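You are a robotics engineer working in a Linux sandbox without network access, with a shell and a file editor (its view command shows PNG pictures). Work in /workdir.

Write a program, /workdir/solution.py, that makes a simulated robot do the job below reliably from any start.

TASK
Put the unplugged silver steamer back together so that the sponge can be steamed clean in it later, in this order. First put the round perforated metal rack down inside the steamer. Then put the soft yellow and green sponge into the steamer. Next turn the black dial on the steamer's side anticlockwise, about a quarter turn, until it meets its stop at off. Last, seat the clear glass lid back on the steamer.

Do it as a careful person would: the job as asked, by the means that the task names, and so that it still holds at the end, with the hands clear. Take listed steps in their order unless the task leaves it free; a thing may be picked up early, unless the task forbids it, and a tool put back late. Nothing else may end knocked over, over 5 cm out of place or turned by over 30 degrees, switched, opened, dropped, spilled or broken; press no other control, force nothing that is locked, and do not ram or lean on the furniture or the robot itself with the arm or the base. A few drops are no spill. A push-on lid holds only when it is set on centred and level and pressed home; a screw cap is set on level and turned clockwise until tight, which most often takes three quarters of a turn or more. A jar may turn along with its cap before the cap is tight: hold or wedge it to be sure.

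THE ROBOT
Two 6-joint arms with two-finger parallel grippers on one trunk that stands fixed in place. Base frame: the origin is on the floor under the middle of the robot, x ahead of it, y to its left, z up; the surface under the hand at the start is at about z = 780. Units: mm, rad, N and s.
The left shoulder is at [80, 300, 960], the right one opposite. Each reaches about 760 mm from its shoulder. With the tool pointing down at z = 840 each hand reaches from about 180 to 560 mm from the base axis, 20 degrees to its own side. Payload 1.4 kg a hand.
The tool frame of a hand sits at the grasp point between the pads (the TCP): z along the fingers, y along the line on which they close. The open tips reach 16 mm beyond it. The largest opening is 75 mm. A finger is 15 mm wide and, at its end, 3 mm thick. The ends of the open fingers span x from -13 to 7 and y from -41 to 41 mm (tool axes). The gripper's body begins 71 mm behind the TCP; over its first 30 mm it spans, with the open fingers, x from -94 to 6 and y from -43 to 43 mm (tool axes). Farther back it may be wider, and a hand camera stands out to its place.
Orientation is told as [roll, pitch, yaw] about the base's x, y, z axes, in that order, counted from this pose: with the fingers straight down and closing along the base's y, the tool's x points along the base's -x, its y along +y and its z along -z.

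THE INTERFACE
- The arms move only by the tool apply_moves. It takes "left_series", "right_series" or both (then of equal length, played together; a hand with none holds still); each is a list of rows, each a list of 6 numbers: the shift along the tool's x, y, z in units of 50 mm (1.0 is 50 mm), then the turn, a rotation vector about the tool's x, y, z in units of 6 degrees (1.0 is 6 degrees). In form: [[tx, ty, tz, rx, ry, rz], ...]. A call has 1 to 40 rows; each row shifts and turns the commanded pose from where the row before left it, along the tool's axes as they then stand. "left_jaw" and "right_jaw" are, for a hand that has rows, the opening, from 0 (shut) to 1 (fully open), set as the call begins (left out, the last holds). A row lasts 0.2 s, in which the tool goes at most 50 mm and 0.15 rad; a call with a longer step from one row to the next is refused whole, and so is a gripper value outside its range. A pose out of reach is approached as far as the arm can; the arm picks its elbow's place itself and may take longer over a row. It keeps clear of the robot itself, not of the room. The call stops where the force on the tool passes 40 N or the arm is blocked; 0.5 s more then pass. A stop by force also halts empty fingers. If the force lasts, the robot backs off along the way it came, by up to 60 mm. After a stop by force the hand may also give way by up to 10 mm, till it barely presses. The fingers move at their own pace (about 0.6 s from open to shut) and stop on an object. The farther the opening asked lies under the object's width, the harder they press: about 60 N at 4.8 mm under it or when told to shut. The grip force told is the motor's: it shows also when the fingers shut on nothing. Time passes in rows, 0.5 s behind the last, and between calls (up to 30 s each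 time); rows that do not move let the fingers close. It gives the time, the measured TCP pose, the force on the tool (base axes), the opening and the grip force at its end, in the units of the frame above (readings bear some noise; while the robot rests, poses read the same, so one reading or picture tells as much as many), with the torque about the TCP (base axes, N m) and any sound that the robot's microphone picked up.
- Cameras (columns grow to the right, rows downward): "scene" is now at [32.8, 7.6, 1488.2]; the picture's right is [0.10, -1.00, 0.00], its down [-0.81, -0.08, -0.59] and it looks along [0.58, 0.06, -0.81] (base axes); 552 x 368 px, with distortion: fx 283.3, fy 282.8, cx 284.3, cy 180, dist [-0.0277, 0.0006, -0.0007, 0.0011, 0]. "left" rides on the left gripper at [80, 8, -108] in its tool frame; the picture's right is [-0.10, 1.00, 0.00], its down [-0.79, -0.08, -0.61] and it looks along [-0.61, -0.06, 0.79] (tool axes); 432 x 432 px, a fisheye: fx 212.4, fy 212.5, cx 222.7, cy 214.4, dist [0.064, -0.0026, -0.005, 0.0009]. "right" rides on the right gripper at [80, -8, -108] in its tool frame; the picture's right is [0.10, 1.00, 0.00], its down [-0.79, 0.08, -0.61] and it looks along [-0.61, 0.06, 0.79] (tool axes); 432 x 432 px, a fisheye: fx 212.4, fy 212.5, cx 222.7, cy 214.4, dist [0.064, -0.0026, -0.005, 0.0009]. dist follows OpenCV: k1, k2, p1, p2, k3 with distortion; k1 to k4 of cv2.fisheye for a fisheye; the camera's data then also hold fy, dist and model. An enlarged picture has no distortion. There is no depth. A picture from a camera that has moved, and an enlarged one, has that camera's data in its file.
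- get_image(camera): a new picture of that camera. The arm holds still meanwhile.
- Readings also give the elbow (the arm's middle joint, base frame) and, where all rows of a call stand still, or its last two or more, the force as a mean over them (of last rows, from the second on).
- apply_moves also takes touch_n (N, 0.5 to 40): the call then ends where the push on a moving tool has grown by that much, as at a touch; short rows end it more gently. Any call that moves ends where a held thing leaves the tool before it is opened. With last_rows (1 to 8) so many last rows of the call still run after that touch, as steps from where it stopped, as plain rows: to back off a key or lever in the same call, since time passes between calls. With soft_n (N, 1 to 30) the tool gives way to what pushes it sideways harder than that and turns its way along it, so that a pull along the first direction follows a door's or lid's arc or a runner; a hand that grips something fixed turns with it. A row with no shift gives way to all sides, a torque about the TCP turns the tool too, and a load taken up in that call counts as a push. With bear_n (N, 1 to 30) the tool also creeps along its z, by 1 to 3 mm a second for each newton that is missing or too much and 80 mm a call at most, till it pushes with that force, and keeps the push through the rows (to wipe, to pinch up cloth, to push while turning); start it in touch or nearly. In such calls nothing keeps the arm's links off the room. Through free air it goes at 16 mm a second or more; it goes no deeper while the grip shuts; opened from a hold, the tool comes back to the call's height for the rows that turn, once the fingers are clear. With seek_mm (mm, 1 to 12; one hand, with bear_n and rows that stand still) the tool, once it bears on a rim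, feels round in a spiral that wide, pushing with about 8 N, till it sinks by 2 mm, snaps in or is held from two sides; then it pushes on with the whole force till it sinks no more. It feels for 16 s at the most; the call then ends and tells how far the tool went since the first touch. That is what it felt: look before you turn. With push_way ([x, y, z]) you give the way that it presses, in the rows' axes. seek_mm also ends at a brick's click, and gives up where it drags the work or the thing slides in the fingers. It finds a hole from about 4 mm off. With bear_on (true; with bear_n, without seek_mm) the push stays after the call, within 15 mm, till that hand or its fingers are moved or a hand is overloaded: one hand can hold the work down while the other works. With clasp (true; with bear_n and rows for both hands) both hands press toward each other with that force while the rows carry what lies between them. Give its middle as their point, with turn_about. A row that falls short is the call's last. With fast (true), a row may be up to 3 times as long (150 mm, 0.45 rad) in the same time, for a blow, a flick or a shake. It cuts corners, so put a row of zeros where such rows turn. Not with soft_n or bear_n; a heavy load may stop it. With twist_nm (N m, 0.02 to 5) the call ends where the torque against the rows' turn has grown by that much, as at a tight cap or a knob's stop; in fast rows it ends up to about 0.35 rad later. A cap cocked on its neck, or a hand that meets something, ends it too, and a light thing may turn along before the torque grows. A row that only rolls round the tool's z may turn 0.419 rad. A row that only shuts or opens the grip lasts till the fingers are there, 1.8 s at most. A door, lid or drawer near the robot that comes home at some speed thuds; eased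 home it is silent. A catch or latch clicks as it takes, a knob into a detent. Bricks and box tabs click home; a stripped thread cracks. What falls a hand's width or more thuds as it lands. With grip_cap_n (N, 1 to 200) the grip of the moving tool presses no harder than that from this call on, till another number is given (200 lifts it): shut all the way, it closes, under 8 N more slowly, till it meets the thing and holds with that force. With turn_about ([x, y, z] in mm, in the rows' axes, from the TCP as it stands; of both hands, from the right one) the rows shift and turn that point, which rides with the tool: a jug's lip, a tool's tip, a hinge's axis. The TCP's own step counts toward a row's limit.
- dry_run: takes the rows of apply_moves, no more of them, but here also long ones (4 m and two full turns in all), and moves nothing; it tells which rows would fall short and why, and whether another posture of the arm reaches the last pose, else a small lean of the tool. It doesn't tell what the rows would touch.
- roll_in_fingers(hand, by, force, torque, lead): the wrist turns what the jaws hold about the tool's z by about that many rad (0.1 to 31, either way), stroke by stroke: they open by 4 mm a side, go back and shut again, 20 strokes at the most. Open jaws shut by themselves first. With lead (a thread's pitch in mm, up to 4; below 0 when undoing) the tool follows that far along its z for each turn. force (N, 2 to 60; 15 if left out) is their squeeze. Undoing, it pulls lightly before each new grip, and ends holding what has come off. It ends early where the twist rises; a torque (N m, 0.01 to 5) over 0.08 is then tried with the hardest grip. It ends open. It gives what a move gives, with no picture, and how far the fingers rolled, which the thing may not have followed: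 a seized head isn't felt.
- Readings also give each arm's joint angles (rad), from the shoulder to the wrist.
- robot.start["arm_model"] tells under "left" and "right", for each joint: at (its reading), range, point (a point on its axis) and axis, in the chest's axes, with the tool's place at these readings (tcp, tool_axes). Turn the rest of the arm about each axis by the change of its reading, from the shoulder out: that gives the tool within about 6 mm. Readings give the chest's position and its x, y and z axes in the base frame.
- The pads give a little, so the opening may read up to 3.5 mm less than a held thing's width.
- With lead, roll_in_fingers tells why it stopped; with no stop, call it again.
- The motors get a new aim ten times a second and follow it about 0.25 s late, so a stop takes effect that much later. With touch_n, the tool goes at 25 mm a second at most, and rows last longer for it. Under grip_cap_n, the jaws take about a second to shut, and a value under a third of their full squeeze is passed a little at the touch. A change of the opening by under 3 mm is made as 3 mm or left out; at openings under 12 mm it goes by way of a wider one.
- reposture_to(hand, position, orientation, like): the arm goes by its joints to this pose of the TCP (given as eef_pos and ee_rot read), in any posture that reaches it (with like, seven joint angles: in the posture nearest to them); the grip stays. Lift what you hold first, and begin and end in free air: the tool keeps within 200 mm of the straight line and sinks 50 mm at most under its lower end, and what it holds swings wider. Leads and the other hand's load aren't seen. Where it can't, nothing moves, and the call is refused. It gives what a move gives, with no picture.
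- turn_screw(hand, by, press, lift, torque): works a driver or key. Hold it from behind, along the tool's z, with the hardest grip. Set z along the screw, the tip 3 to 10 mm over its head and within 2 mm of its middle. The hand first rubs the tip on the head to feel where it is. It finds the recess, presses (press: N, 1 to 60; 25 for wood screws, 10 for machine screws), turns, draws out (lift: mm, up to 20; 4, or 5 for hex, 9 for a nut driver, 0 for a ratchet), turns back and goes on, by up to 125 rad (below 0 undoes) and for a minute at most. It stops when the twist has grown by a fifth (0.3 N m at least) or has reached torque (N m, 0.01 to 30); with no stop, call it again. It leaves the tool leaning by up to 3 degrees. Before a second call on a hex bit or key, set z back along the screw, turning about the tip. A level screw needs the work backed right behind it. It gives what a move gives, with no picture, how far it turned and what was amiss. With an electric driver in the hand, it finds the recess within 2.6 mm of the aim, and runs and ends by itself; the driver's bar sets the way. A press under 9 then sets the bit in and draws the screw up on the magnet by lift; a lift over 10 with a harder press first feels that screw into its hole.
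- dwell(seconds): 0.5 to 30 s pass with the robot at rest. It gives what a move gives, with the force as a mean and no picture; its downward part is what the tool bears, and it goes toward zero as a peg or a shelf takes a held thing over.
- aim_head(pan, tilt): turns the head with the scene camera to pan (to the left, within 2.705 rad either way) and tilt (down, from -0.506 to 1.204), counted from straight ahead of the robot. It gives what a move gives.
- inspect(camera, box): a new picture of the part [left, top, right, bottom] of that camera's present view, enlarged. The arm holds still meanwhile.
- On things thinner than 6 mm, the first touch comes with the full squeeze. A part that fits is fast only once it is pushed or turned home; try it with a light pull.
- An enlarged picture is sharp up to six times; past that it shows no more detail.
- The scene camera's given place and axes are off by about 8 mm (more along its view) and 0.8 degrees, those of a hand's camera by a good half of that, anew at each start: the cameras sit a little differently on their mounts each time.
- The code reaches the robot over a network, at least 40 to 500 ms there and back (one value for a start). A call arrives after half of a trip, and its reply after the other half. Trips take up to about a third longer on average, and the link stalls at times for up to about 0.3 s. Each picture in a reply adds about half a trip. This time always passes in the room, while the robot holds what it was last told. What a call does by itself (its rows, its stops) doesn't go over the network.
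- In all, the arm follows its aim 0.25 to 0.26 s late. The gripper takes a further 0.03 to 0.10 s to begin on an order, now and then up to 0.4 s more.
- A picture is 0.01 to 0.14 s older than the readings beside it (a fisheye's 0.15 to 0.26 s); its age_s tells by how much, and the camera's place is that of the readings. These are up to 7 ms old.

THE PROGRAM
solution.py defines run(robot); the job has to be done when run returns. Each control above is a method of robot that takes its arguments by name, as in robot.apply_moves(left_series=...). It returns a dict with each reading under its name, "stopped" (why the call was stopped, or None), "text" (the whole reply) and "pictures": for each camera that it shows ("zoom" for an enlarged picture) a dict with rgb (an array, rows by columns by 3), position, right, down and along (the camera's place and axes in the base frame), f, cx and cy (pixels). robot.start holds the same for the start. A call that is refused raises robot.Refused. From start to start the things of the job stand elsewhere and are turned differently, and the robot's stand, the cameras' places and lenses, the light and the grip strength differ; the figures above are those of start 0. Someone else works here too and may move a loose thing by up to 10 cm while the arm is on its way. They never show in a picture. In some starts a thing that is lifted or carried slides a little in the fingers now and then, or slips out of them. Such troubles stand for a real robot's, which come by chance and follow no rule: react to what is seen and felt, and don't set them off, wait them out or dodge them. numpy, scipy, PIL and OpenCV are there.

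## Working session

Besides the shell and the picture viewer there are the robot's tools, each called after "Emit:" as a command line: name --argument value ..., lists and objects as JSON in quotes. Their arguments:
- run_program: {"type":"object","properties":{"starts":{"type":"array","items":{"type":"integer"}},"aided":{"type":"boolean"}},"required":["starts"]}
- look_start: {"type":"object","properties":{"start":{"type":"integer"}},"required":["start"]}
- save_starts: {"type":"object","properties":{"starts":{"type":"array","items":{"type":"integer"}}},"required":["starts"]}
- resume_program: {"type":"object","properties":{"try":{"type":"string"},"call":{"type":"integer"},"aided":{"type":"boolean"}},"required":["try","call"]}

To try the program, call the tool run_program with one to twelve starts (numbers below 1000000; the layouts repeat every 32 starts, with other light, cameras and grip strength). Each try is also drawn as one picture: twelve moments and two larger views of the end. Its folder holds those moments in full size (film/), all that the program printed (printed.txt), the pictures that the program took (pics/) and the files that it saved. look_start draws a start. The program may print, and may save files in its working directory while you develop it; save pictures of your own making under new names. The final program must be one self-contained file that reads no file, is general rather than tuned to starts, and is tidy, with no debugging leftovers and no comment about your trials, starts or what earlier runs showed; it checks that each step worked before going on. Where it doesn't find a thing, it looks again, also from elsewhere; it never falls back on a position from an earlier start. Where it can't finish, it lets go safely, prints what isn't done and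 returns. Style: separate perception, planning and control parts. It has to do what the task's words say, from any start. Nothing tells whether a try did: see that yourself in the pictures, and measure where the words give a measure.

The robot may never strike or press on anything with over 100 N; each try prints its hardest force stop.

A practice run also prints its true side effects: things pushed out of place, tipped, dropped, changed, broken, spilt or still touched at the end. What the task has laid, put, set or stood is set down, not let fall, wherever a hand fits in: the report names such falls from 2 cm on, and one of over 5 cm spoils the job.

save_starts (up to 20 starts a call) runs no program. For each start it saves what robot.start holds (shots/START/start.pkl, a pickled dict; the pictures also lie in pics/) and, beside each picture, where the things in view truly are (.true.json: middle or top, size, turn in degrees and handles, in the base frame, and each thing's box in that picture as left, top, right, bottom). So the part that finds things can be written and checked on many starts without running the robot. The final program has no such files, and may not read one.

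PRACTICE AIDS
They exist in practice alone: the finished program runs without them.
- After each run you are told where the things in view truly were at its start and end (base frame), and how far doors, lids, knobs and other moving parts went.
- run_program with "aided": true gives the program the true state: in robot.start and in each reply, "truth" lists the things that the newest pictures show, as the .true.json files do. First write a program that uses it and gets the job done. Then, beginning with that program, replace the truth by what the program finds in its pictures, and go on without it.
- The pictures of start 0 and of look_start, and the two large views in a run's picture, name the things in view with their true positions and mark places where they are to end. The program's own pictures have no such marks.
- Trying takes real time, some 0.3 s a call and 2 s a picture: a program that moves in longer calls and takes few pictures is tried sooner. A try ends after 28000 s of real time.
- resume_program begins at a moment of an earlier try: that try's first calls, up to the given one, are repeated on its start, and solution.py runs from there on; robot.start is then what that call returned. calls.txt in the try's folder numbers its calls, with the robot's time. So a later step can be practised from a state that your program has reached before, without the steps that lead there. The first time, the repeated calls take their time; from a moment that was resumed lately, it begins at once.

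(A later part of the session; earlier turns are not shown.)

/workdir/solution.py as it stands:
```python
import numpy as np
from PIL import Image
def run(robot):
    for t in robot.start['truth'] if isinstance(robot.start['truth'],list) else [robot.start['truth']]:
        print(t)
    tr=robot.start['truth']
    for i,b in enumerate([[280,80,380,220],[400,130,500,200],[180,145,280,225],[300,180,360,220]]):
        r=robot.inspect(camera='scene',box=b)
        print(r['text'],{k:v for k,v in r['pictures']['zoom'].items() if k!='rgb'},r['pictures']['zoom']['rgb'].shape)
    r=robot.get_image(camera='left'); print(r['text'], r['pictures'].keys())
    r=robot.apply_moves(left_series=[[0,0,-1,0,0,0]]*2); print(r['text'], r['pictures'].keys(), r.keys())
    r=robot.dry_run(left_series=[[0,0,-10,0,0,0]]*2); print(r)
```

```bash
cd /workdir && ls -R runs/003_start4; cat runs/003_start4/calls.txt; grep -v "^\(left\|right\|chest\)" runs/003_start4/printed.txt | cut -c1-600 | head -30
cat > dev/mont.py <<'E'
import sys
from PIL import Image,ImageDraw
out=sys.argv[1];cols=int(sys.argv[2]);sz=int(sys.argv[3]);fs=sys.argv[4:]
ims=[Image.open(f).convert('RGB') for f in fs]
ims=[i.resize((int(i.width*sz/max(i.size)),int(i.height*sz/max(i.size))),Image.LANCZOS) for i in ims]
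W=max(i.width for i in ims);H=max(i.height for i in ims)
im=Image.new('RGB',(W*cols,H*((len(ims)+cols-1)//cols)))
for k,(i,f) in enumerate(zip(ims,fs)):
    ImageDraw.Draw(i).text((3,3),'/'.join(f.split('/')[-3:]).replace('/pics','').replace('.png',''),fill='yellow')
    im.paste(i,(W*(k%cols),H*(k//cols)))
im.save(out)
E
python3 dev/mont.py dev/v.png 2 600 runs/003_start4/pics/*zoom*.png
```

```text
runs/003_start4:
calls.txt
film
film.png
pics
printed.txt
solution.py

runs/003_start4/film:
00_0s.png
01_0s.png
02_0s.png
03_0s.png
04_0s.png
05_0s.png
06_2s.png
07_2s.png
08_2s.png
09_2s.png
10_2s.png
11_2s.png

runs/003_start4/pics:
000_left.json
000_left.png
000_right.json
000_right.png
000_scene.json
000_scene.png
001_zoom.json
001_zoom.png
002_zoom.json
002_zoom.png
003_zoom.json
003_zoom.png
004_zoom.json
004_zoom.png
005_left.json
005_left.png
1 0.1 s inspect
2 0.3 s inspect
3 0.5 s inspect
4 0.7 s inspect
5 0.9 s get_image
6 2.0 s apply_moves
7 2.2 s dry_run
{'name': 'steaming rack', 'centre': [578.0, -312.0, 810.0], 'size': [160.0, 160.0, 61.0], 'yaw': 88.0, 'tilt': 0, 'foot_top_z': [779.0, 840.0]}
{'name': 'food steamer', 'centre': [553.0, -50.0, 900.0], 'size': [270.0, 206.0, 240.0], 'yaw': -90.0, 'tilt': 0, 'foot_top_z': [780.0, 1020.0], 'handles': [[553.0, -175.0, 982.0], [553.0, 75.0, 982.0]]}
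{'name': 'sponge', 'centre': [312.0, -297.0, 796.0], 'corners': [[260.0, -310.0, 783.0], [344.0, -341.0, 797.0], [364.0, -284.0, 783.0], [280.0, -253.0, 783.0]], 'top_z': 812.0}
{'name': 'food steamer heat dial', 'centre': [438.0, -50.0, 832.0], 'handles': [[439.0, -50.0, 832.0]], 'moves': 'turns', 'axis': [-1.0, 0.0, 0.0], 'pivot': [448.0, -50.0, 832.0], 'now': 120.0, 'shut_open': [210.0, 0.0]}
{'name': 'food steamer lid', 'centre': [487.0, 233.0, 811.0], 'size': [210.0, 206.0, 63.0], 'yaw': 69.0, 'tilt': 0, 'foot_top_z': [780.0, 843.0], 'handles': [[487.0, 233.0, 835.0]]}
{'name': 'net mat', 'centre': [697.0, -592.0, 782.0], 'corners': [[517.0, -691.0, 781.0], [796.0, -773.0, 783.0], [885.0, -512.0, 783.0], [598.0, -412.0, 781.0]], 'top_z': 784.0, 'own_corners': [[848.0, -730.0, 783.0], [851.0, -457.0, 781.0], [562.0, -439.0, 781.0], [543.0, -727.0, 782.0]], 'lies_open': 1.0}
2.64 times; it has an f, cx and cy of its own {'position': array([  31.1,   11.1, 1486.7]), 'right': array([ 0.1415, -0.9899,  0.    ]), 'down': array([-0.813 , -0.1162, -0.5706]), 'along': array([ 0.5649,  0.0807, -0.8212]), 'f': 748.0, 'cx': 154.6, 'cy': 266.0, 'age_s': 0.044} (372, 552, 3)
5.23 times; it has an f, cx and cy of its own {'position': array([  31.1,   11.1, 1486.7]), 'right': array([ 0.1415, -0.9899,  0.    ]), 'down': array([-0.813 , -0.1162, -0.5706]), 'along': array([ 0.5649,  0.0807, -0.8212]), 'f': 1480.5, 'cx': -599.9, 'cy': 265.2, 'age_s': 0.044} (372, 552, 3)
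4.62 times; it has an f, cx and cy of its own {'position': array([  31.1,   11.1, 1486.7]), 'right': array([ 0.1415, -0.9899,  0.    ]), 'down': array([-0.813 , -0.1162, -0.5706]), 'along': array([ 0.5649,  0.0807, -0.8212]), 'f': 1307.9, 'cx': 528.2, 'cy': 162.7, 'age_s': 0.054} (372, 552, 3)
9.18 times; it has an f, cx and cy of its own {'position': array([  31.1,   11.1, 1486.7]), 'right': array([ 0.1415, -0.9899,  0.    ]), 'down': array([-0.813 , -0.1162, -0.5706]), 'along': array([ 0.5649,  0.0807, -0.8212]), 'f': 2598.7, 'cx': -143.9, 'cy': 1.5, 'age_s': 0.055} (372, 552, 3)
taken dict_keys(['left'])
clock: 2.0
head pan, tilt: [0.141, 0.963] dict_keys([]) dict_keys(['stopped', 'text', 'clock', 'left_eef_pos', 'left_ee_rot', 'left_force', 'left_moment', 'left_opening', 'left_finger_force', 'left_joint angles', 'left_elbow', 'right_eef_pos', 'right_ee_rot', 'right_force', 'right_moment', 'right_opening', 'right_finger_force', 'right_joint angles', 'right_elbow', "left joints allow a turn about the tool's z of", 'chest position', 'chest axes', 'head pan, tilt', 'truth', 'pictures'])
{'stopped': None, 'text': 'left hand would fall short: row 1, 2 (row 1: joint 4 at its end (1 is at the shoulder); short by 475.0 mm and 0.0 rad; no clear posture reaches the last pose from here)', 'left hand would fall short': 'row 1, 2 (row 1: joint 4 at its end (1 is at the shoulder); short by 475.0 mm and 0.0 rad; no clear posture reaches the last pose from here)', 'truth': [{'name': 'steaming rack', 'centre': [578.0, -312.0, 810.0], 'size': [160.0, 160.0, 61.0], 'yaw': 88.0, 'tilt': 0, 'foot_top_z': [779.0, 840.0]}, {'name': 'food steamer', 'centre': [553.0, -50.0, 900.0], 'size': [270.0,
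```

View /workdir/dev/v.png

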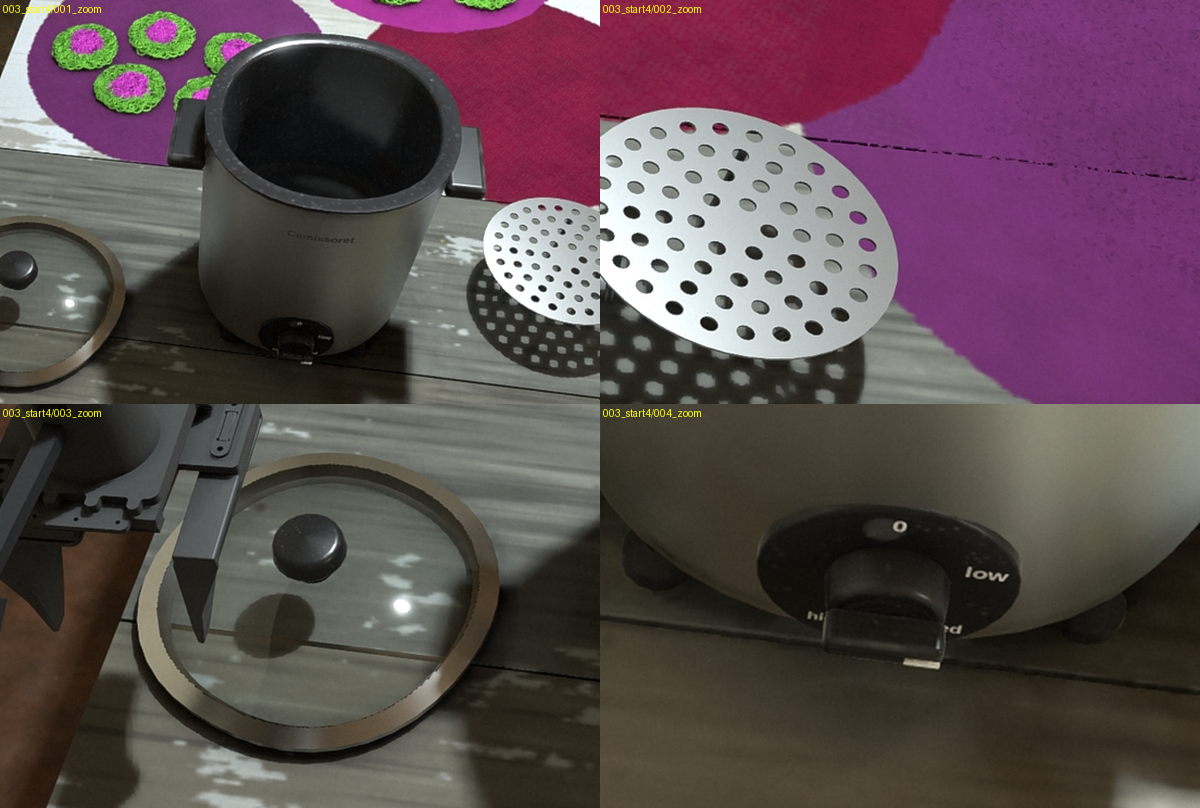

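```bash
cd /workdir && cat > dev/xlib.py <<'E'
import numpy as np, math
from scipy.spatial.transform import Rotation as Rot
np.set_printoptions(precision=2,suppress=True,linewidth=200)
R0=np.diag([-1.,1,-1])
def rpy2R(r): return Rot.from_euler('xyz',r).as_matrix()@R0
def R2rpy(R): return Rot.from_matrix(R@R0).as_euler('xyz')
def unit(v): v=np.array(v,float); return v/np.linalg.norm(v)
def frame(z,xh):
    z=unit(z); x=np.array(xh,float); x=unit(x-z*(x@z)); return np.c_[x,np.cross(z,x),z]
class X:
    def __init__(s,robot):
        s.r=robot; s.last=robot.start
        s.cmd={h:s.pose(h) for h in('left','right')}
    def pose(s,h): return np.array(s.last[h+'_eef_pos'],float),rpy2R(s.last[h+'_ee_rot'])
    def truth(s,n):
        for t in s.r.start['truth']:
            if t['name']==n: return t
    def rows(s,h,p,R,v=40,w=0.12,frm=None):
        p0,Ra=frm or s.cmd[h]
        rv=Rot.from_matrix(Ra.T@R).as_rotvec(); d=np.array(p,float)-p0
        n=max(1,int(math.ceil(max(np.linalg.norm(d)/v,np.linalg.norm(rv)/w))))
        out=[]
        for i in range(n):
            Ri=Ra@Rot.from_rotvec(rv*i/n).as_matrix()
            out.append(list(Ri.T@d/n/50)+list(rv/n/math.radians(6)))
        return [[float(a) for a in r] for r in out]
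    def go(s,h,p,R=None,v=40,w=0.12,jaw=None,tag='',**kw):
        if R is None: R=s.cmd[h][1]
        rows=s.rows(h,p,R,v,w)
        while rows:
            a={h+'_series':rows[:40]}; rows=rows[40:]
            if jaw is not None: a[h+'_jaw']=jaw
            s.last=s.r.apply_moves(**a,**kw)
            if s.last['stopped']: break
        s.cmd[h]=(np.array(p,float),R)
        s.rep(h,tag)
        if s.last['stopped']: s.cmd[h]=s.pose(h)
        return s.last
    def rep(s,h,tag=''):
        q,Q=s.pose(h); p,R=s.cmd[h]
        print(tag,h,'t',s.last['clock'],'pos',q,'err',q-p,'rerr',np.degrees(Rot.from_matrix(Q@R.T).as_rotvec()),'F',s.last[h+'_force'],'M',s.last[h+'_moment'],'op',s.last[h+'_opening'],s.last[h+'_finger_force'],'q',s.last[h+'_joint angles'],s.last['stopped'] or '',[(k,v) for k,v in s.last.items() if k not in s.r.start and 'allow' not in k])
E
cat > dev/e1.py <<'E'
def run(robot):
    x=X(robot)
    rk=np.array(x.truth('steaming rack')['centre']); st=np.array(x.truth('food steamer')['centre'])
    h='right'
    p,R=x.cmd[h]
    x.go(h,p+[0,0,100],tag='up')
    for i in range(3): x.go(h,x.cmd[h][0],tag='still')
    # side view of the rack
    R=frame([1,0,-0.6],[-0.6,0,-1]) @ Rot.from_rotvec([0,0,np.pi*0]).as_matrix()
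    x.go(h,[400,-400,930],R,tag='side')
    x.go(h,[420,-400,900],R,tag='side')
    robot.get_image(camera=h)
    robot.inspect(camera=h,box=[150,200,400,400])
    x.go(h,[400,-400,1100],R0,tag='up')
    x.go(h,[st[0]-40,st[1],1100],R0,tag='over pot')
    robot.get_image(camera=h)
    robot.inspect(camera=h,box=[100,50,350,300])
    x.go(h,[st[0]+40,st[1],1100],R0,tag='over pot')
    robot.get_image(camera=h)
    robot.inspect(camera='scene',box=[280,0,460,130])
    x.go(h,[st[0]+20,st[1],1020],R0,tag='in pot')
    robot.get_image(camera=h)
    robot.inspect(camera='scene',box=[280,30,460,160])
    x.go(h,[st[0]+20,st[1],1100],R0,tag='over pot')
E
cat dev/xlib.py dev/e1.py > solution.py
```

```text
(no output)
```

Emit:
run_program --starts '[4]' --aided true

```text
start 4: the program ran to its end; ended at 15 s after 19 calls; force stops 0; side effects: none; picture: runs/004_start4/film.png
truly, at the start (base frame, mm): steaming rack middle [578.0, -312.0, 810.0], turned 88.0 degrees; food steamer middle [553.0, -50.0, 900.0], turned -90.0 degrees; sponge middle [312.0, -297.0, 796.0]; food steamer heat dial middle [438.0, -50.0, 832.0], turned to 120.0 degrees (shut 210.0, open 0.0); food steamer lid middle [487.0, 233.0, 811.0], turned 69.0 degrees; net mat middle [697.0, -592.0, 782.0], its own corners [[848.0, -730.0, 783.0], [851.0, -457.0, 781.0], [562.0, -439.0, 781.0], [543.0, -727.0, 782.0]], 100% lying open
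truly, at the end (base frame, mm): steaming rack middle [578.0, -312.0, 810.0], turned 88.0 degrees; food steamer middle [553.0, -50.0, 900.0], turned -90.0 degrees; sponge middle [312.0, -297.0, 796.0]; food steamer heat dial middle [438.0, -50.0, 832.0], turned to 120.0 degrees (shut 210.0, open 0.0); food steamer lid middle [487.0, 233.0, 811.0], turned 69.0 degrees
truly, parts that move: food steamer heat dial turns from 210 (shut) to 0 (open) degrees: 120 at the start, 120 to 120 on the way, 120 at the end
, [-0.46, 0.97, -2.07])]
still right t 2.9 pos [ 284.3 -573.3  982. ] err [ 0.   1.1 -5.3] rerr [ 0.4   0.46 -0.06] F [1.0, 0.9, -2.3] M [-0.02, -0.08, -0.04] op 75.0 0.1 q [-0.791, 0.433, 0.0, 1.288, 1.415, 1.58, -0.787]  [('left_mean force', [-0.11, -0.25, 0.01]), ('right_mean force', [0.11, 0.48, -1.82])]
still right t 3.8 pos [ 284.3 -573.3  982.1] err [ 0.   1.1 -5.2] rerr [ 0.4   0.46 -0.06] F [-0.3, 0.3, -1.3] M [-0.05, -0.04, 0.01] op 75.0 0.1 q [-0.791, 0.433, 0.0, 1.288, 1.415, 1.58, -0.787]  [('left_mean force', [-0.16, 0.21, -0.27]), ('right_mean force', [0.06, 0.33, -1.71])]
side right t 6.2 pos [ 400.9 -402.1  929.3] err [ 0.9 -2.1 -0.7] rerr [0.15 0.54 0.02] F [2.7, -3.3, -2.1] M [-0.03, 0.04, 0.08] op 75.0 0.0 q [-0.433, -0.218, 0.0, 2.538, -0.155, 1.203, -0.236]  []
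side right t 7.1 pos [ 420.6 -400.6  903.5] err [ 0.6 -0.6  3.5] rerr [-0.03 -0.15  0.24] F [-2.0, -0.2, 2.4] M [0.05, 0.1, 0.06] op 75.0 0.2 q [-0.398, -0.073, 0.0, 2.553, -0.337, 1.229, -0.215]  []
up right t 9.9 pos [ 402.3 -400.6 1059.7] err [  2.3  -0.6 -40.3] rerr [  0.14 -12.26  -0.27] F [-5.2, 1.3, -4.8] M [0.02, -0.03, 0.04] op 75.0 0.1 q [-0.281, 0.377, 0.0, 1.033, 1.527, 1.51, -0.269]  [('right hand out of reach, approached as far as the arm can', 'row 8 (row 8: joint 4 at its end (1 is at the shoulder); short by 18.0 mm and 0.087 rad)')]
over pot right t 10.9 pos [ 417.5 -353.  1060.9] err [ -95.5 -303.   -39.1] rerr [  0.42 -12.38   0.27] F [-3.3, 0.8, -3.2] M [0.0, 0.02, 0.03] op 75.0 0.0 q [-0.147, 0.398, 0.0, 0.998, 1.532, 1.532, -0.147]  [('right hand out of reach, approached as far as the arm can', 'row 2 (row 2: joint 4 at its end (1 is at the shoulder); short by 25.0 mm and 0.0 rad)')]
over pot right t 12.2 pos [ 418.8 -353.3 1061.1] err [-174.2 -303.3  -38.9] rerr [  0.   -12.61   0.  ] F [-3.0, -0.9, -1.3] M [0.01, 0.03, 0.04] op 75.0 0.0 q [-0.145, 0.401, 0.0, 0.991, 1.532, 1.539, -0.141]  [('right hand out of reach, approached as far as the arm can', 'row 1 (row 1: joint 4 at its end (1 is at the shoulder); short by 37.0 mm and 0.0 rad)')]
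in pot right t 13.8 pos [ 419.5 -353.8  975.1] err [-153.5 -303.8  -44.9] rerr [  0.1  -12.03  -0.1 ] F [8.0, -2.1, 2.7] M [0.04, 0.11, 0.02] op 75.0 0.0 q [-0.147, 0.326, 0.0, 1.449, 1.159, 1.539, -0.141]  []
over pot right t 15.2 pos [ 402.1 -352.3 1048.9] err [-170.9 -302.3  -51.1] rerr [  0.14 -11.69  -0.27] F [0.7, 1.0, -1.5] M [0.0, -0.09, -0.03] op 75.0 0.1 q [-0.15, 0.316, 0.0, 1.164, 1.461, 1.539, -0.141]  []
```

```bash
cd /workdir && head -3 runs/004_start4/printed.txt | cut -c1-300; ls runs/004_start4/pics; python3 dev/mont.py dev/v.png 2 600 runs/004_start4/pics/00[12]_*.png runs/004_start4/pics/005*.png runs/004_start4/pics/006*.png
```

```text
up right t 1.2 pos [ 284.5 -573.   981.9] err [ 0.2  1.4 -5.4] rerr [ 0.4   0.46 -0.06] F [-0.1, -0.2, -2.8] M [-0.06, -0.02, 0.01] op 75.0 0.1 q [-0.791, 0.433, 0.0, 1.288, 1.415, 1.58, -0.787]  []
still right t 2.1 pos [ 284.3 -573.2  982. ] err [ 0.   1.2 -5.3] rerr [ 0.4   0.46 -0.06] F [0.5, 1.1, -1.3] M [-0.03, -0.04, -0.03] op 75.0 0.0 q [-0.791, 0.433, 0.0, 1.288, 1.415, 1.58, -0.787]  [('left_mean force', [0.36, 0.21, 0.14]), ('right_mean force', [-0.46, 0.97, -2.07])]
still right t 2.9 pos [ 284.3 -573.3  982. ] err [ 0.   1.1 -5.3] rerr [ 0.4   0.46 -0.06] F [1.0, 0.9, -2.3] M [-0.02, -0.08, -0.04] op 75.0 0.1 q [-0.791, 0.433, 0.0, 1.288, 1.415, 1.58, -0.787]  [('left_mean force', [-0.11, -0.25, 0.01]), ('right_mean force', [0.11, 0.48, -1.82])]
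000_left.json
000_left.png
000_right.json
000_right.png
000_scene.json
000_scene.png
008_right.json
008_right.png
009_zoom.json
009_zoom.png
012_right.json
012_right.png
013_zoom.json
013_zoom.png
016_right.json
016_right.png
017_zoom.json
017_zoom.png
019_right.json
019_right.png
020_zoom.json
020_zoom.pngTraceback (most recent call last):
  File "/workdir/dev/mont.py", line 4, in <module>
    ims=[Image.open(f).convert('RGB') for f in fs]
         ~~~~~~~~~~^^^
    fp = builtins.open(filename, "rb")
FileNotFoundError: [Errno 2] No such file or directory: 'runs/004_start4/pics/00[12]_*.png'
```

View /workdir/dev/v.png

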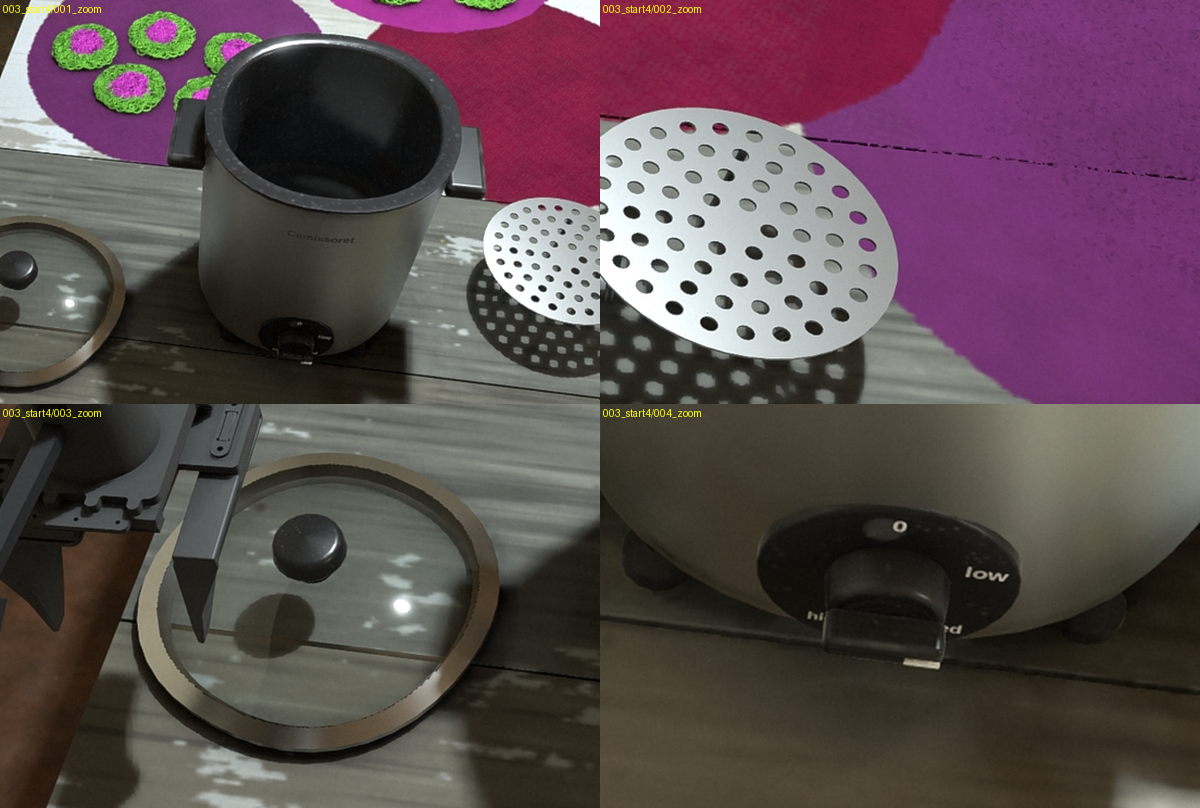

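```bash
cd /workdir && P=runs/004_start4/pics; python3 dev/mont.py dev/v.png 2 560 $P/008_right.png $P/009_zoom.png $P/016_right.png $P/020_zoom.png
```

```text
(no output)
```

View /workdir/dev/v.png

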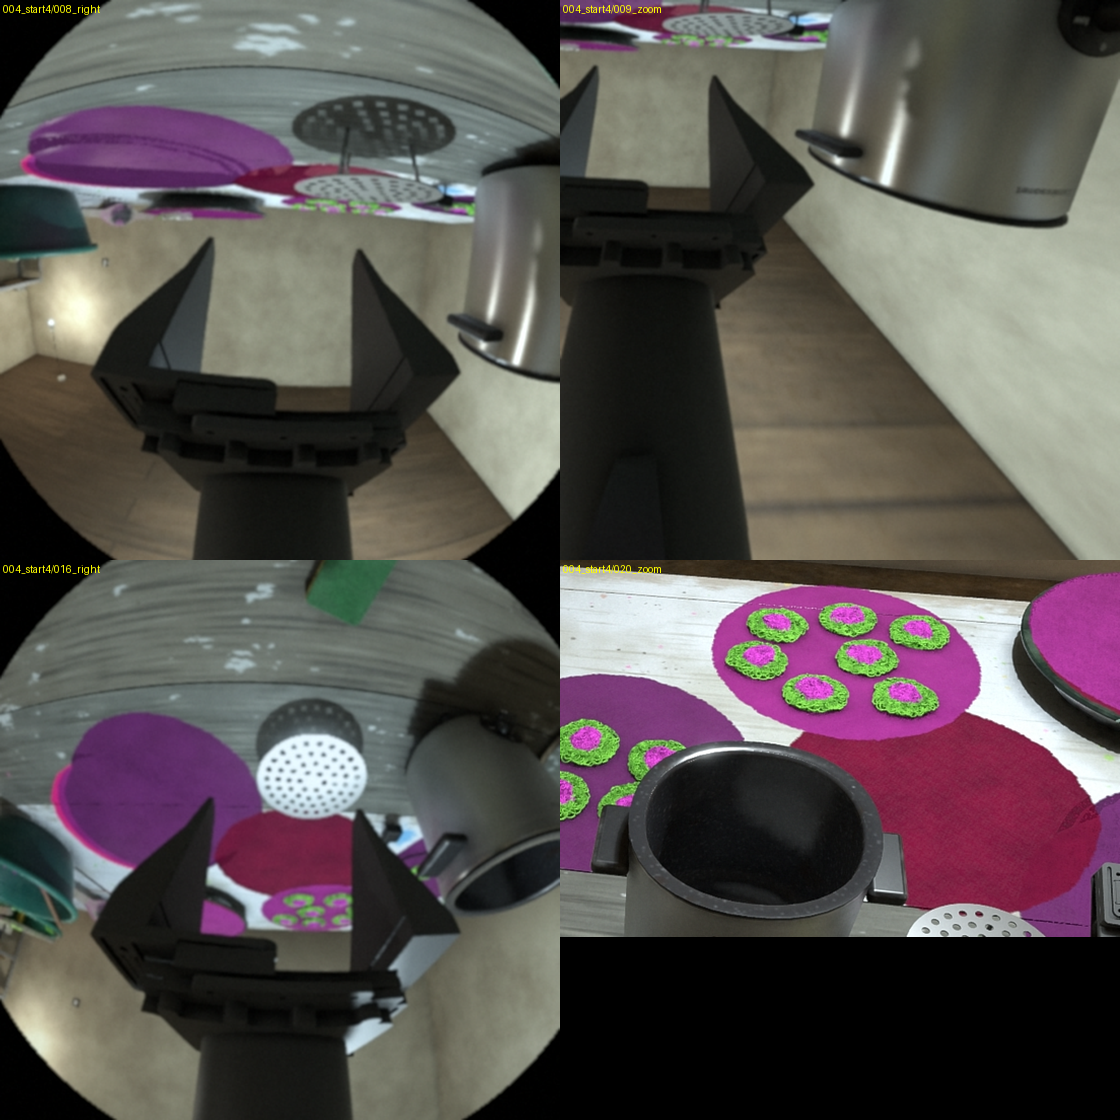

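```bash
cd /workdir && cat > dev/kin.py <<'E'
import numpy as np,pickle,json,math
from scipy.spatial.transform import Rotation as Rot
from scipy.optimize import least_squares
np.set_printoptions(precision=2,suppress=True,linewidth=200)
def unit(v): v=np.array(v,float); return v/np.linalg.norm(v)
def rot(a,t):
    x,y,z=a;c=math.cos(t);s=math.sin(t);C=1-c
    return np.array([[c+x*x*C,x*y*C-z*s,x*z*C+y*s],[y*x*C+z*s,c+y*y*C,y*z*C-x*s],[z*x*C-y*s,z*y*C+x*s,c+z*z*C]])
class Arm:
    def __init__(s,start,h):
        m=start['arm_model'][h]; I=[0,1,3,4,5,6]
        c=np.array(start['chest position'])
        s.q0=np.array(m['at'])[I]; s.rng=np.array(m['range'])[I]; s.pt=np.array(m['point'])[I]+c
        s.ax=np.array([unit(m['axis'][i]) for i in I]); s.tcp=np.array(m['tcp'])+c
        U,_,V=np.linalg.svd(np.array(m['tool_axes']).T); s.R=U@V
    def fk(s,q,full=False):
        R=np.eye(3);t=np.zeros(3);P=[];A=[]
        for i in range(6):
            P.append(R@s.pt[i]+t);A.append(R@s.ax[i])
            Ri=rot(s.ax[i],q[i]-s.q0[i]); t=t+R@(s.pt[i]-Ri@s.pt[i]); R=R@Ri
        p=R@s.tcp+t
        return (p,R@s.R,np.array(P),np.array(A)) if full else (p,R@s.R)
    def ik(s,p,Rt,q=None,m=0.03,it=60):
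        q=s.q0.copy() if q is None else q.copy()
        lo=s.rng[:,0]+m;hi=s.rng[:,1]-m
        for k in range(it):
            pp,R,P,A=s.fk(q,True)
            e=np.r_[p-pp,200*Rot.from_matrix(Rt@R.T).as_rotvec()]
            if np.linalg.norm(e)<0.05: break
            J=np.r_[np.cross(A,pp-P).T,200*A.T]
            dq=np.linalg.solve(J.T@J+20*np.eye(6),J.T@e)
            dq*=min(1,0.4/np.abs(dq).max())
            q=np.clip(q+dq,lo,hi)
        return q,np.linalg.norm(e)
def load(s):
    t={}
    for c in ('left','right','scene'):
        for x in json.load(open(f'/workdir/shots/{s}/pics/000_{c}.true.json'))['things']: t[x['name']]=x
    return pickle.load(open(f'/workdir/shots/{s}/start.pkl','rb')),t
def tool(az,el,roll):
    z=np.array([math.cos(el)*math.cos(az),math.cos(el)*math.sin(az),-math.sin(el)])
    y=np.array([-math.sin(az),math.cos(az),0]);x=np.cross(y,z)
    return np.c_[x,y,z]@rot([0,0,1],roll)
E
cat > dev/k1.py <<'E'
from kin import *
d,t=load(0); a=Arm(d,'right')
print(a.fk(np.array([0,0,np.pi/2,0,np.pi/2,0]),True))
print(a.fk(np.array([0,np.pi/2,0.035,0,np.pi/2,0]),True))
# max steepness for radial distance r (from j1 axis) and height z
for roll in (0,90):
  print('roll',roll)
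  for z in (835,950,975,1000,1030,1075,1100,1130):
    row=[]
    for r in range(350,751,50):
        ok=[]
        for el in range(0,91,5):
            az=0 if roll==0 else None
            R=tool(0,math.radians(el),math.radians(roll))
            p=np.array([60+r,-300+(0 if roll==0 else 44*R[1,0]),z])
            q,e=a.ik(p,R,np.array([0,0.5,1.2,0.3,1.57,math.radians(roll)]),m=0.05)
            if e<1: ok.append(el)
        row.append('%2d-%2d'%(min(ok),max(ok)) if ok else '  -  ')
    print(z,' '.join(row))
print('     '+'   '.join(str(r) for r in range(350,751,50)))
for s in range(32):
    d,t=load(s);c=np.array(t['food steamer']['centre'])
    f=lambda c,y:round(math.hypot(c[0]-60,c[1]-y))
    print(s,'pot R',f(c,-300),'L',f(c,300),'rack',f(t['steaming rack']['centre'],-300),'lid',f(t['food steamer lid']['centre'],300),end=' | ' if s%2==0 else '\n')
E
cd dev; python3 k1.py
```

```text
(array([ 565.29, -299.88, 1240.27]), array([[ 0., -0.,  1.],
       [-0.,  1.,  0.],
       [-1., -0.,  0.]]), array([[  60.  , -299.9 ,  919.4 ],
       [  80.  , -299.92,  960.3 ],
       [  79.99, -299.84, 1224.34],
       [ 325.05, -299.87, 1284.32],
       [ 399.02, -299.92, 1323.75],
       [ 434.35, -299.85, 1284.26]]), array([[ 0.,  0.,  1.],
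       [-0.,  1.,  0.],
       [-0.,  1., -0.],
       [-0.,  1., -0.],
       [ 0.,  0., -1.],
       [ 1.,  0.,  0.]]))
(array([ 829.59, -299.88,  959.25]), array([[-0.03, -0.  ,  1.  ],
       [-0.  ,  1.  ,  0.  ],
       [-1.  , -0.  , -0.03]]), array([[  60.  , -299.9 ,  919.4 ],
       [  80.  , -299.92,  960.3 ],
       [ 344.04, -299.84,  960.31],
       [ 591.04, -299.87, 1011.67],
       [ 666.35, -299.91, 1048.49],
       [ 700.27, -299.85, 1007.79]]), array([[ 0.  ,  0.  ,  1.  ],
       [-0.  ,  1.  ,  0.  ],
       [-0.  ,  1.  ,  0.  ],
       [-0.  ,  1.  ,  0.  ],
       [-0.03, -0.  , -1.  ],
       [ 1.  ,  0.  , -0.03]]))
roll 0
835 20-90 15-90 10-90 10-85  5-70  0-60  0-50  0-35  0-15
950  5-90  0-90  0-80  0-70  0-60  0-50  0-40  0-30  0-10
975  0-90  0-85  0-80  0-70  0-60  0-50  0-40  0-25  0-10
1000  0-85  0-80  0-75  0-65  0-55  0-45  0-35  0-25  0-10
1030  0-80  0-75  0-70  0-60  0-50  0-45  0-30  0-20  0- 5
1075  0-70  0-70  0-65  0-55  0-45  0-35  0-25  0-15  0- 0
1100  0-65  0-65  0-60  0-50  0-40  0-35  0-25  0-10   -  
1130  0-60  0-60  0-55  0-45  0-35  0-30  0-20  0- 5   -  
roll 90
835 25-90 20-90 20-90 10-90  5-80  0-70  0-60  0-45  0-25
950 10-90  5-90  5-90  0-80  0-70  0-60  0-50  0-40  0-20
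975  5-90  5-90  0-85  0-80  0-70  0-60  0-50  0-35  0-20
1000  0-90  0-85  0-80  0-75  0-65  0-55  0-45  0-35  0-15
1030  0-85  0-80  0-75  0-70  0-65  0-55  0-40  0-30  0-15
1075  0-75  0-75  0-70  0-65  0-55  0-45  0-35  0-25  0- 5
1100  0-70  0-70  0-65  0-60  0-55  0-45  0-35  0-20  0- 5
1130  0-65  0-65  0-60  0-55  0-50  0-40  0-30  0-15   -  
     350   400   450   500   550   600   650   700   750
0 pot R 632 L 616 rack 612 lid 368 | 1 pot R 440 L 492 rack 415 lid 420
2 pot R 653 L 667 rack 593 lid 359 | 3 pot R 535 L 535 rack 453 lid 419
4 pot R 553 L 605 rack 518 lid 432 | 5 pot R 554 L 496 rack 571 lid 330
6 pot R 519 L 533 rack 442 lid 428 | 7 pot R 426 L 518 rack 488 lid 358
8 pot R 475 L 542 rack 516 lid 352 | 9 pot R 579 L 538 rack 525 lid 351
10 pot R 542 L 568 rack 560 lid 383 | 11 pot R 589 L 615 rack 613 lid 465
12 pot R 607 L 618 rack 583 lid 378 | 13 pot R 461 L 518 rack 540 lid 320
14 pot R 606 L 614 rack 564 lid 400 | 15 pot R 627 L 588 rack 569 lid 352
16 pot R 646 L 598 rack 570 lid 336 | 17 pot R 629 L 619 rack 602 lid 434
18 pot R 646 L 598 rack 573 lid 312 | 19 pot R 577 L 645 rack 586 lid 342
20 pot R 633 L 589 rack 576 lid 366 | 21 pot R 620 L 620 rack 551 lid 304
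22 pot R 569 L 578 rack 544 lid 382 | 23 pot R 653 L 629 rack 561 lid 359
24 pot R 565 L 617 rack 556 lid 488 | 25 pot R 535 L 535 rack 467 lid 209
26 pot R 509 L 533 rack 581 lid 312 | 27 pot R 605 L 553 rack 519 lid 422
28 pot R 518 L 548 rack 514 lid 486 | 29 pot R 715 L 626 rack 649 lid 376
30 pot R 665 L 665 rack 634 lid 367 | 31 pot R 615 L 563 rack 559 lid 349
```

```bash
cd /workdir && cat > dev/xlib.py <<'E'
import numpy as np, math, pickle
from scipy.spatial.transform import Rotation as Rot
np.set_printoptions(precision=1,suppress=True,linewidth=200)
R0=np.diag([-1.,1,-1])
rad=math.radians
def rpy2R(r): return Rot.from_euler('xyz',r).as_matrix()@R0
def R2rpy(R): return Rot.from_matrix(R@R0).as_euler('xyz')
def unit(v): v=np.array(v,float); return v/np.linalg.norm(v)
def rot(a,t): return Rot.from_rotvec(unit(a)*t).as_matrix()
def tool(az,el,roll):
    az,el,roll=rad(az),rad(el),rad(roll)
    z=np.array([math.cos(el)*math.cos(az),math.cos(el)*math.sin(az),-math.sin(el)])
    y=np.array([-math.sin(az),math.cos(az),0]);x=np.cross(y,z)
    return np.c_[x,y,z]@rot([0,0,1],roll)
def frame(z,xh):
    z=unit(z); x=np.array(xh,float); x=unit(x-z*(x@z)); return np.c_[x,np.cross(z,x),z]
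class X:
    def __init__(s,robot):
        s.r=robot; s.last=robot.start; s.log=[]
        s.cmd={h:s.pose(h) for h in('left','right')}
    def pose(s,h): return np.array(s.last[h+'_eef_pos'],float),rpy2R(s.last[h+'_ee_rot'])
    def truth(s,n,r=None):
        for t in (r or s.r.start)['truth']:
            if t['name']==n: return t
    def rows(s,h,p,R,v=40,w=0.12,frm=None):
        p0,Ra=frm or s.cmd[h]
        rv=Rot.from_matrix(Ra.T@R).as_rotvec(); d=np.array(p,float)-p0
        n=max(1,int(math.ceil(max(np.linalg.norm(d)/v,np.linalg.norm(rv)/w))))
        out=[]
        for i in range(n):
            Ri=Ra@Rot.from_rotvec(rv*i/n).as_matrix()
            out.append(list(Ri.T@d/n/50)+list(rv/n/math.radians(6)))
        return [[float(a) for a in r] for r in out]
    def go(s,h,p=None,R=None,v=40,w=0.12,jaw=None,tag='',**kw):
        if R is None: R=s.cmd[h][1]
        if p is None: p=s.cmd[h][0]
        rows=s.rows(h,p,R,v,w)
        while rows:
            a={h+'_series':rows[:40]}; rows=rows[40:]
            if jaw is not None: a[h+'_jaw']=jaw
            s.last=s.r.apply_moves(**a,**kw)
            if s.last['stopped']: break
        s.cmd[h]=(np.array(p,float),R)
        s.rep(h,tag)
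        if s.last['stopped'] or any('reach' in k for k in s.last): s.cmd[h]=s.pose(h)
        return s.last
    def rep(s,h,tag=''):
        q,Q=s.pose(h); p,R=s.cmd[h]
        print(tag,h[0],'t',s.last['clock'],'pos',q,'err',q-p,'rerr',np.degrees(Rot.from_matrix(Q@R.T).as_rotvec()),'F',s.last[h+'_force'],'op',s.last[h+'_opening'],s.last[h+'_finger_force'],s.last['stopped'] or '',[(k,v) for k,v in s.last.items() if k not in s.r.start and 'allow' not in k and 'mean' not in k] or '')
    def pix(s,cam,p):
        d=np.array(p)-cam['position']; z=d@cam['along']
        return cam['cx']+cam['f']*(d@cam['right'])/z,cam['cy']+cam['f']*(d@cam['down'])/z
    def zoom(s,p,half,tag=''):
        cam=s.scene if hasattr(s,'scene') else s.r.start['pictures']['scene']
        u,v=s.pix(cam,p); k=cam['f']*half/np.linalg.norm(np.array(p)-cam['position'])
        b=[int(max(0,u-k*1.5)),int(max(0,v-k)),int(min(552,u+k*1.5)),int(min(368,v+k))]
        r=s.r.inspect(camera='scene',box=b); s.keep(tag,r); return r
    def shot(s,c,tag=''):
        r=s.r.get_image(camera=c); s.keep(tag,r)
        if c=='scene': s.scene=r['pictures']['scene']
        return r
    def keep(s,tag,r):
        s.log.append((tag,r,s.last)); pickle.dump(s.log,open('log.pkl','wb'))
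    def tell(s,*names):
        r=s.shot('scene')
        for n in names:
            t=s.truth(n,r); print('   TRUE',n,t and {k:v for k,v in t.items() if k in('centre','yaw','tilt','foot_top_z','now','top_z')})
E
cat > dev/e2.py <<'E'
def run(robot):
    x=X(robot); h='right'
    cam=robot.start['pictures']['scene']['position']
    P=np.array([480,-200,1100.])
    v=unit(P-cam)
    p,R=x.cmd[h]
    x.go(h,p+[0,0,100],tag='up')
    z=unit(np.cross(v,np.cross([0.3,1,0],v)))
    x.go(h,[480,-400,1100],tool(20,30,0))
    z=unit(np.cross([0,0,1],v))
    for name,R in (('alongy',frame(z,np.cross(v,z))),('alongx',frame(z,v))):
        x.go(h,P,R,tag=name); print(x.last[h+'_joint angles'])
        for jaw in (1,0):
            x.go(h,jaw=jaw);x.go(h,jaw=jaw)
            x.zoom(P-R[:,2]*110,130,name+str(jaw))
E
cat dev/xlib.py dev/e2.py > solution.py
```

```text
(no output)
```

Emit:
run_program --starts '[4]' --aided true

```text
start 4: the program ran to its end; ended at 21 s after 16 calls; force stops 0; side effects: none; picture: runs/005_start4/film.png
truly, at the start (base frame, mm): steaming rack middle [578.0, -312.0, 810.0], turned 88.0 degrees; food steamer middle [553.0, -50.0, 900.0], turned -90.0 degrees; sponge middle [312.0, -297.0, 796.0]; food steamer heat dial middle [438.0, -50.0, 832.0], turned to 120.0 degrees (shut 210.0, open 0.0); food steamer lid middle [487.0, 233.0, 811.0], turned 69.0 degrees; net mat middle [697.0, -592.0, 782.0], its own corners [[848.0, -730.0, 783.0], [851.0, -457.0, 781.0], [562.0, -439.0, 781.0], [543.0, -727.0, 782.0]], 100% lying open
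truly, at the end (base frame, mm): steaming rack middle [578.0, -312.0, 810.0], turned 88.0 degrees; food steamer middle [553.0, -50.0, 900.0], turned -90.0 degrees; sponge middle [312.0, -297.0, 796.0]; food steamer heat dial middle [438.0, -50.0, 832.0], turned to 120.0 degrees (shut 210.0, open 0.0); food steamer lid middle [487.0, 233.0, 811.0], turned 69.0 degrees
truly, parts that move: food steamer heat dial turns from 210 (shut) to 0 (open) degrees: 120 at the start, 120 to 120 on the way, 120 at the end
up r t 1.2 pos [ 284.5 -573.   981.9] err [ 0.2  1.4 -5.4] rerr [ 0.4  0.5 -0.1] F [-0.1, -0.2, -2.8] op 75.0 0.1  
 r t 4.0 pos [ 480.7 -403.1 1096.3] err [ 0.7 -3.1 -3.7] rerr [-0.   0.6 -0.3] F [-1.2, 0.4, -1.5] op 75.0 0.0  
alongy r t 9.0 pos [ 480.5 -220.5 1097.2] err [  0.5 -20.5  -2.8] rerr [10.3 10.5 -4.7] F [-2.8, -1.0, 0.6] op 75.0 0.0  [('right hand out of reach, approached as far as the arm can', 'row 22 (row 22: joint 6 at its end (1 is at the shoulder); short by 11.0 mm and 0.14 rad)')]
[-0.143, 0.147, 0.0, 2.445, -1.215, 0.396, -2.054]
 r t 9.9 pos [ 480.5 -220.4 1097.3] err [0.  0.1 0.1] rerr [0. 0. 0.] F [-3.6, -0.1, 1.8] op 75.0 0.1  
 r t 10.7 pos [ 480.5 -220.4 1097.3] err [0.  0.1 0.1] rerr [0. 0. 0.] F [-3.4, 0.0, 1.4] op 75.0 0.1  
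 r t 12.2 pos [ 480.1 -220.2 1098.7] err [-0.4  0.3  1.5] rerr [ 0.  -0.4  0.2] F [-4.4, 0.1, 0.3] op 0.0 37.8  
 r t 13.0 pos [ 480.1 -220.2 1098.7] err [-0.4  0.3  1.5] rerr [ 0.  -0.4  0.2] F [-2.8, 0.8, 0.5] op 0.0 37.7  
alongx r t 16.3 pos [ 479.  -199.9 1102. ] err [-1.   0.1  2. ] rerr [-0.4 -1.4  0.2] F [-1.9, 0.2, -2.7] op 0.0 38.1  
[-0.113, -0.03, 0.0, 2.238, -0.651, 0.323, -0.922]
 r t 17.5 pos [ 478.4 -200.1 1100.3] err [-1.6 -0.1  0.3] rerr [-0.3 -0.6  0.3] F [-0.8, 0.0, -0.3] op 74.3 0.0  
 r t 18.3 pos [ 478.5 -200.1 1100.3] err [-1.5 -0.1  0.3] rerr [-0.3 -0.6  0.3] F [-1.8, -0.8, -1.5] op 74.3 0.1  
 r t 19.8 pos [ 478.7 -199.8 1101.2] err [-1.3  0.2  1.2] rerr [-0.1 -0.8  0.3] F [-2.4, -0.3, -0.7] op 0.0 41.1  
 r t 20.6 pos [ 478.7 -199.8 1101.2] err [-1.3  0.2  1.2] rerr [-0.1 -0.8  0.3] F [-1.6, 0.4, -0.5] op 0.0 40.2
```

```bash
cd /workdir && ls runs/005_start4; cat > dev/g1.py <<'E'
import pickle,sys,cv2,numpy as np
from xlib import *
L=pickle.load(open('/workdir/runs/005_start4/log.pkl','rb'))
outs=[]
for tag,r,last in L:
    c=r['pictures']['zoom']; p=np.array(last['right_eef_pos']);R=rpy2R(last['right_ee_rot'])
    S=2.2
    zz,aa=np.meshgrid(np.arange(-280,40,1/S),np.arange(-120,130,1/S))
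    ax=0 if 'alongy' in tag else 1
    off=np.zeros(3) if ax==0 else R[:,0]*-30
    P=p+off+zz[...,None]*R[:,2]+aa[...,None]*R[:,ax]
    d=P-c['position'];z=d@c['along']
    u=c['cx']+c['f']*(d@c['right'])/z;v=c['cy']+c['f']*(d@c['down'])/z
    im=cv2.remap(c['rgb'],u.astype('f'),v.astype('f'),cv2.INTER_CUBIC)
    im=(255*(im/255)**0.6).astype('uint8')
    for g in range(-280,40,20):
        X=int((g+280)*S);im[:,X]=im[:,X]//2+(np.array([127,127,0]) if g else np.array([127,0,0])).astype('uint8');cv2.putText(im,str(g),(X+1,10),0,0.35,(255,255,0))
    for g in range(-120,130,20):
        Y=int((g+120)*S);im[Y]=im[Y]//2+(np.array([127,127,0]) if g else np.array([127,0,0])).astype('uint8');cv2.putText(im,str(g),(1,Y+10),0,0.35,(255,255,0))
    outs.append(im)
cv2.imwrite('v.png',np.vstack([np.hstack(outs[:2]),np.hstack(outs[2:])])[...,::-1])
E
cd dev; python3 g1.py
```

```text
calls.txt
film
film.png
log.pkl
pics
printed.txt
solution.py
```

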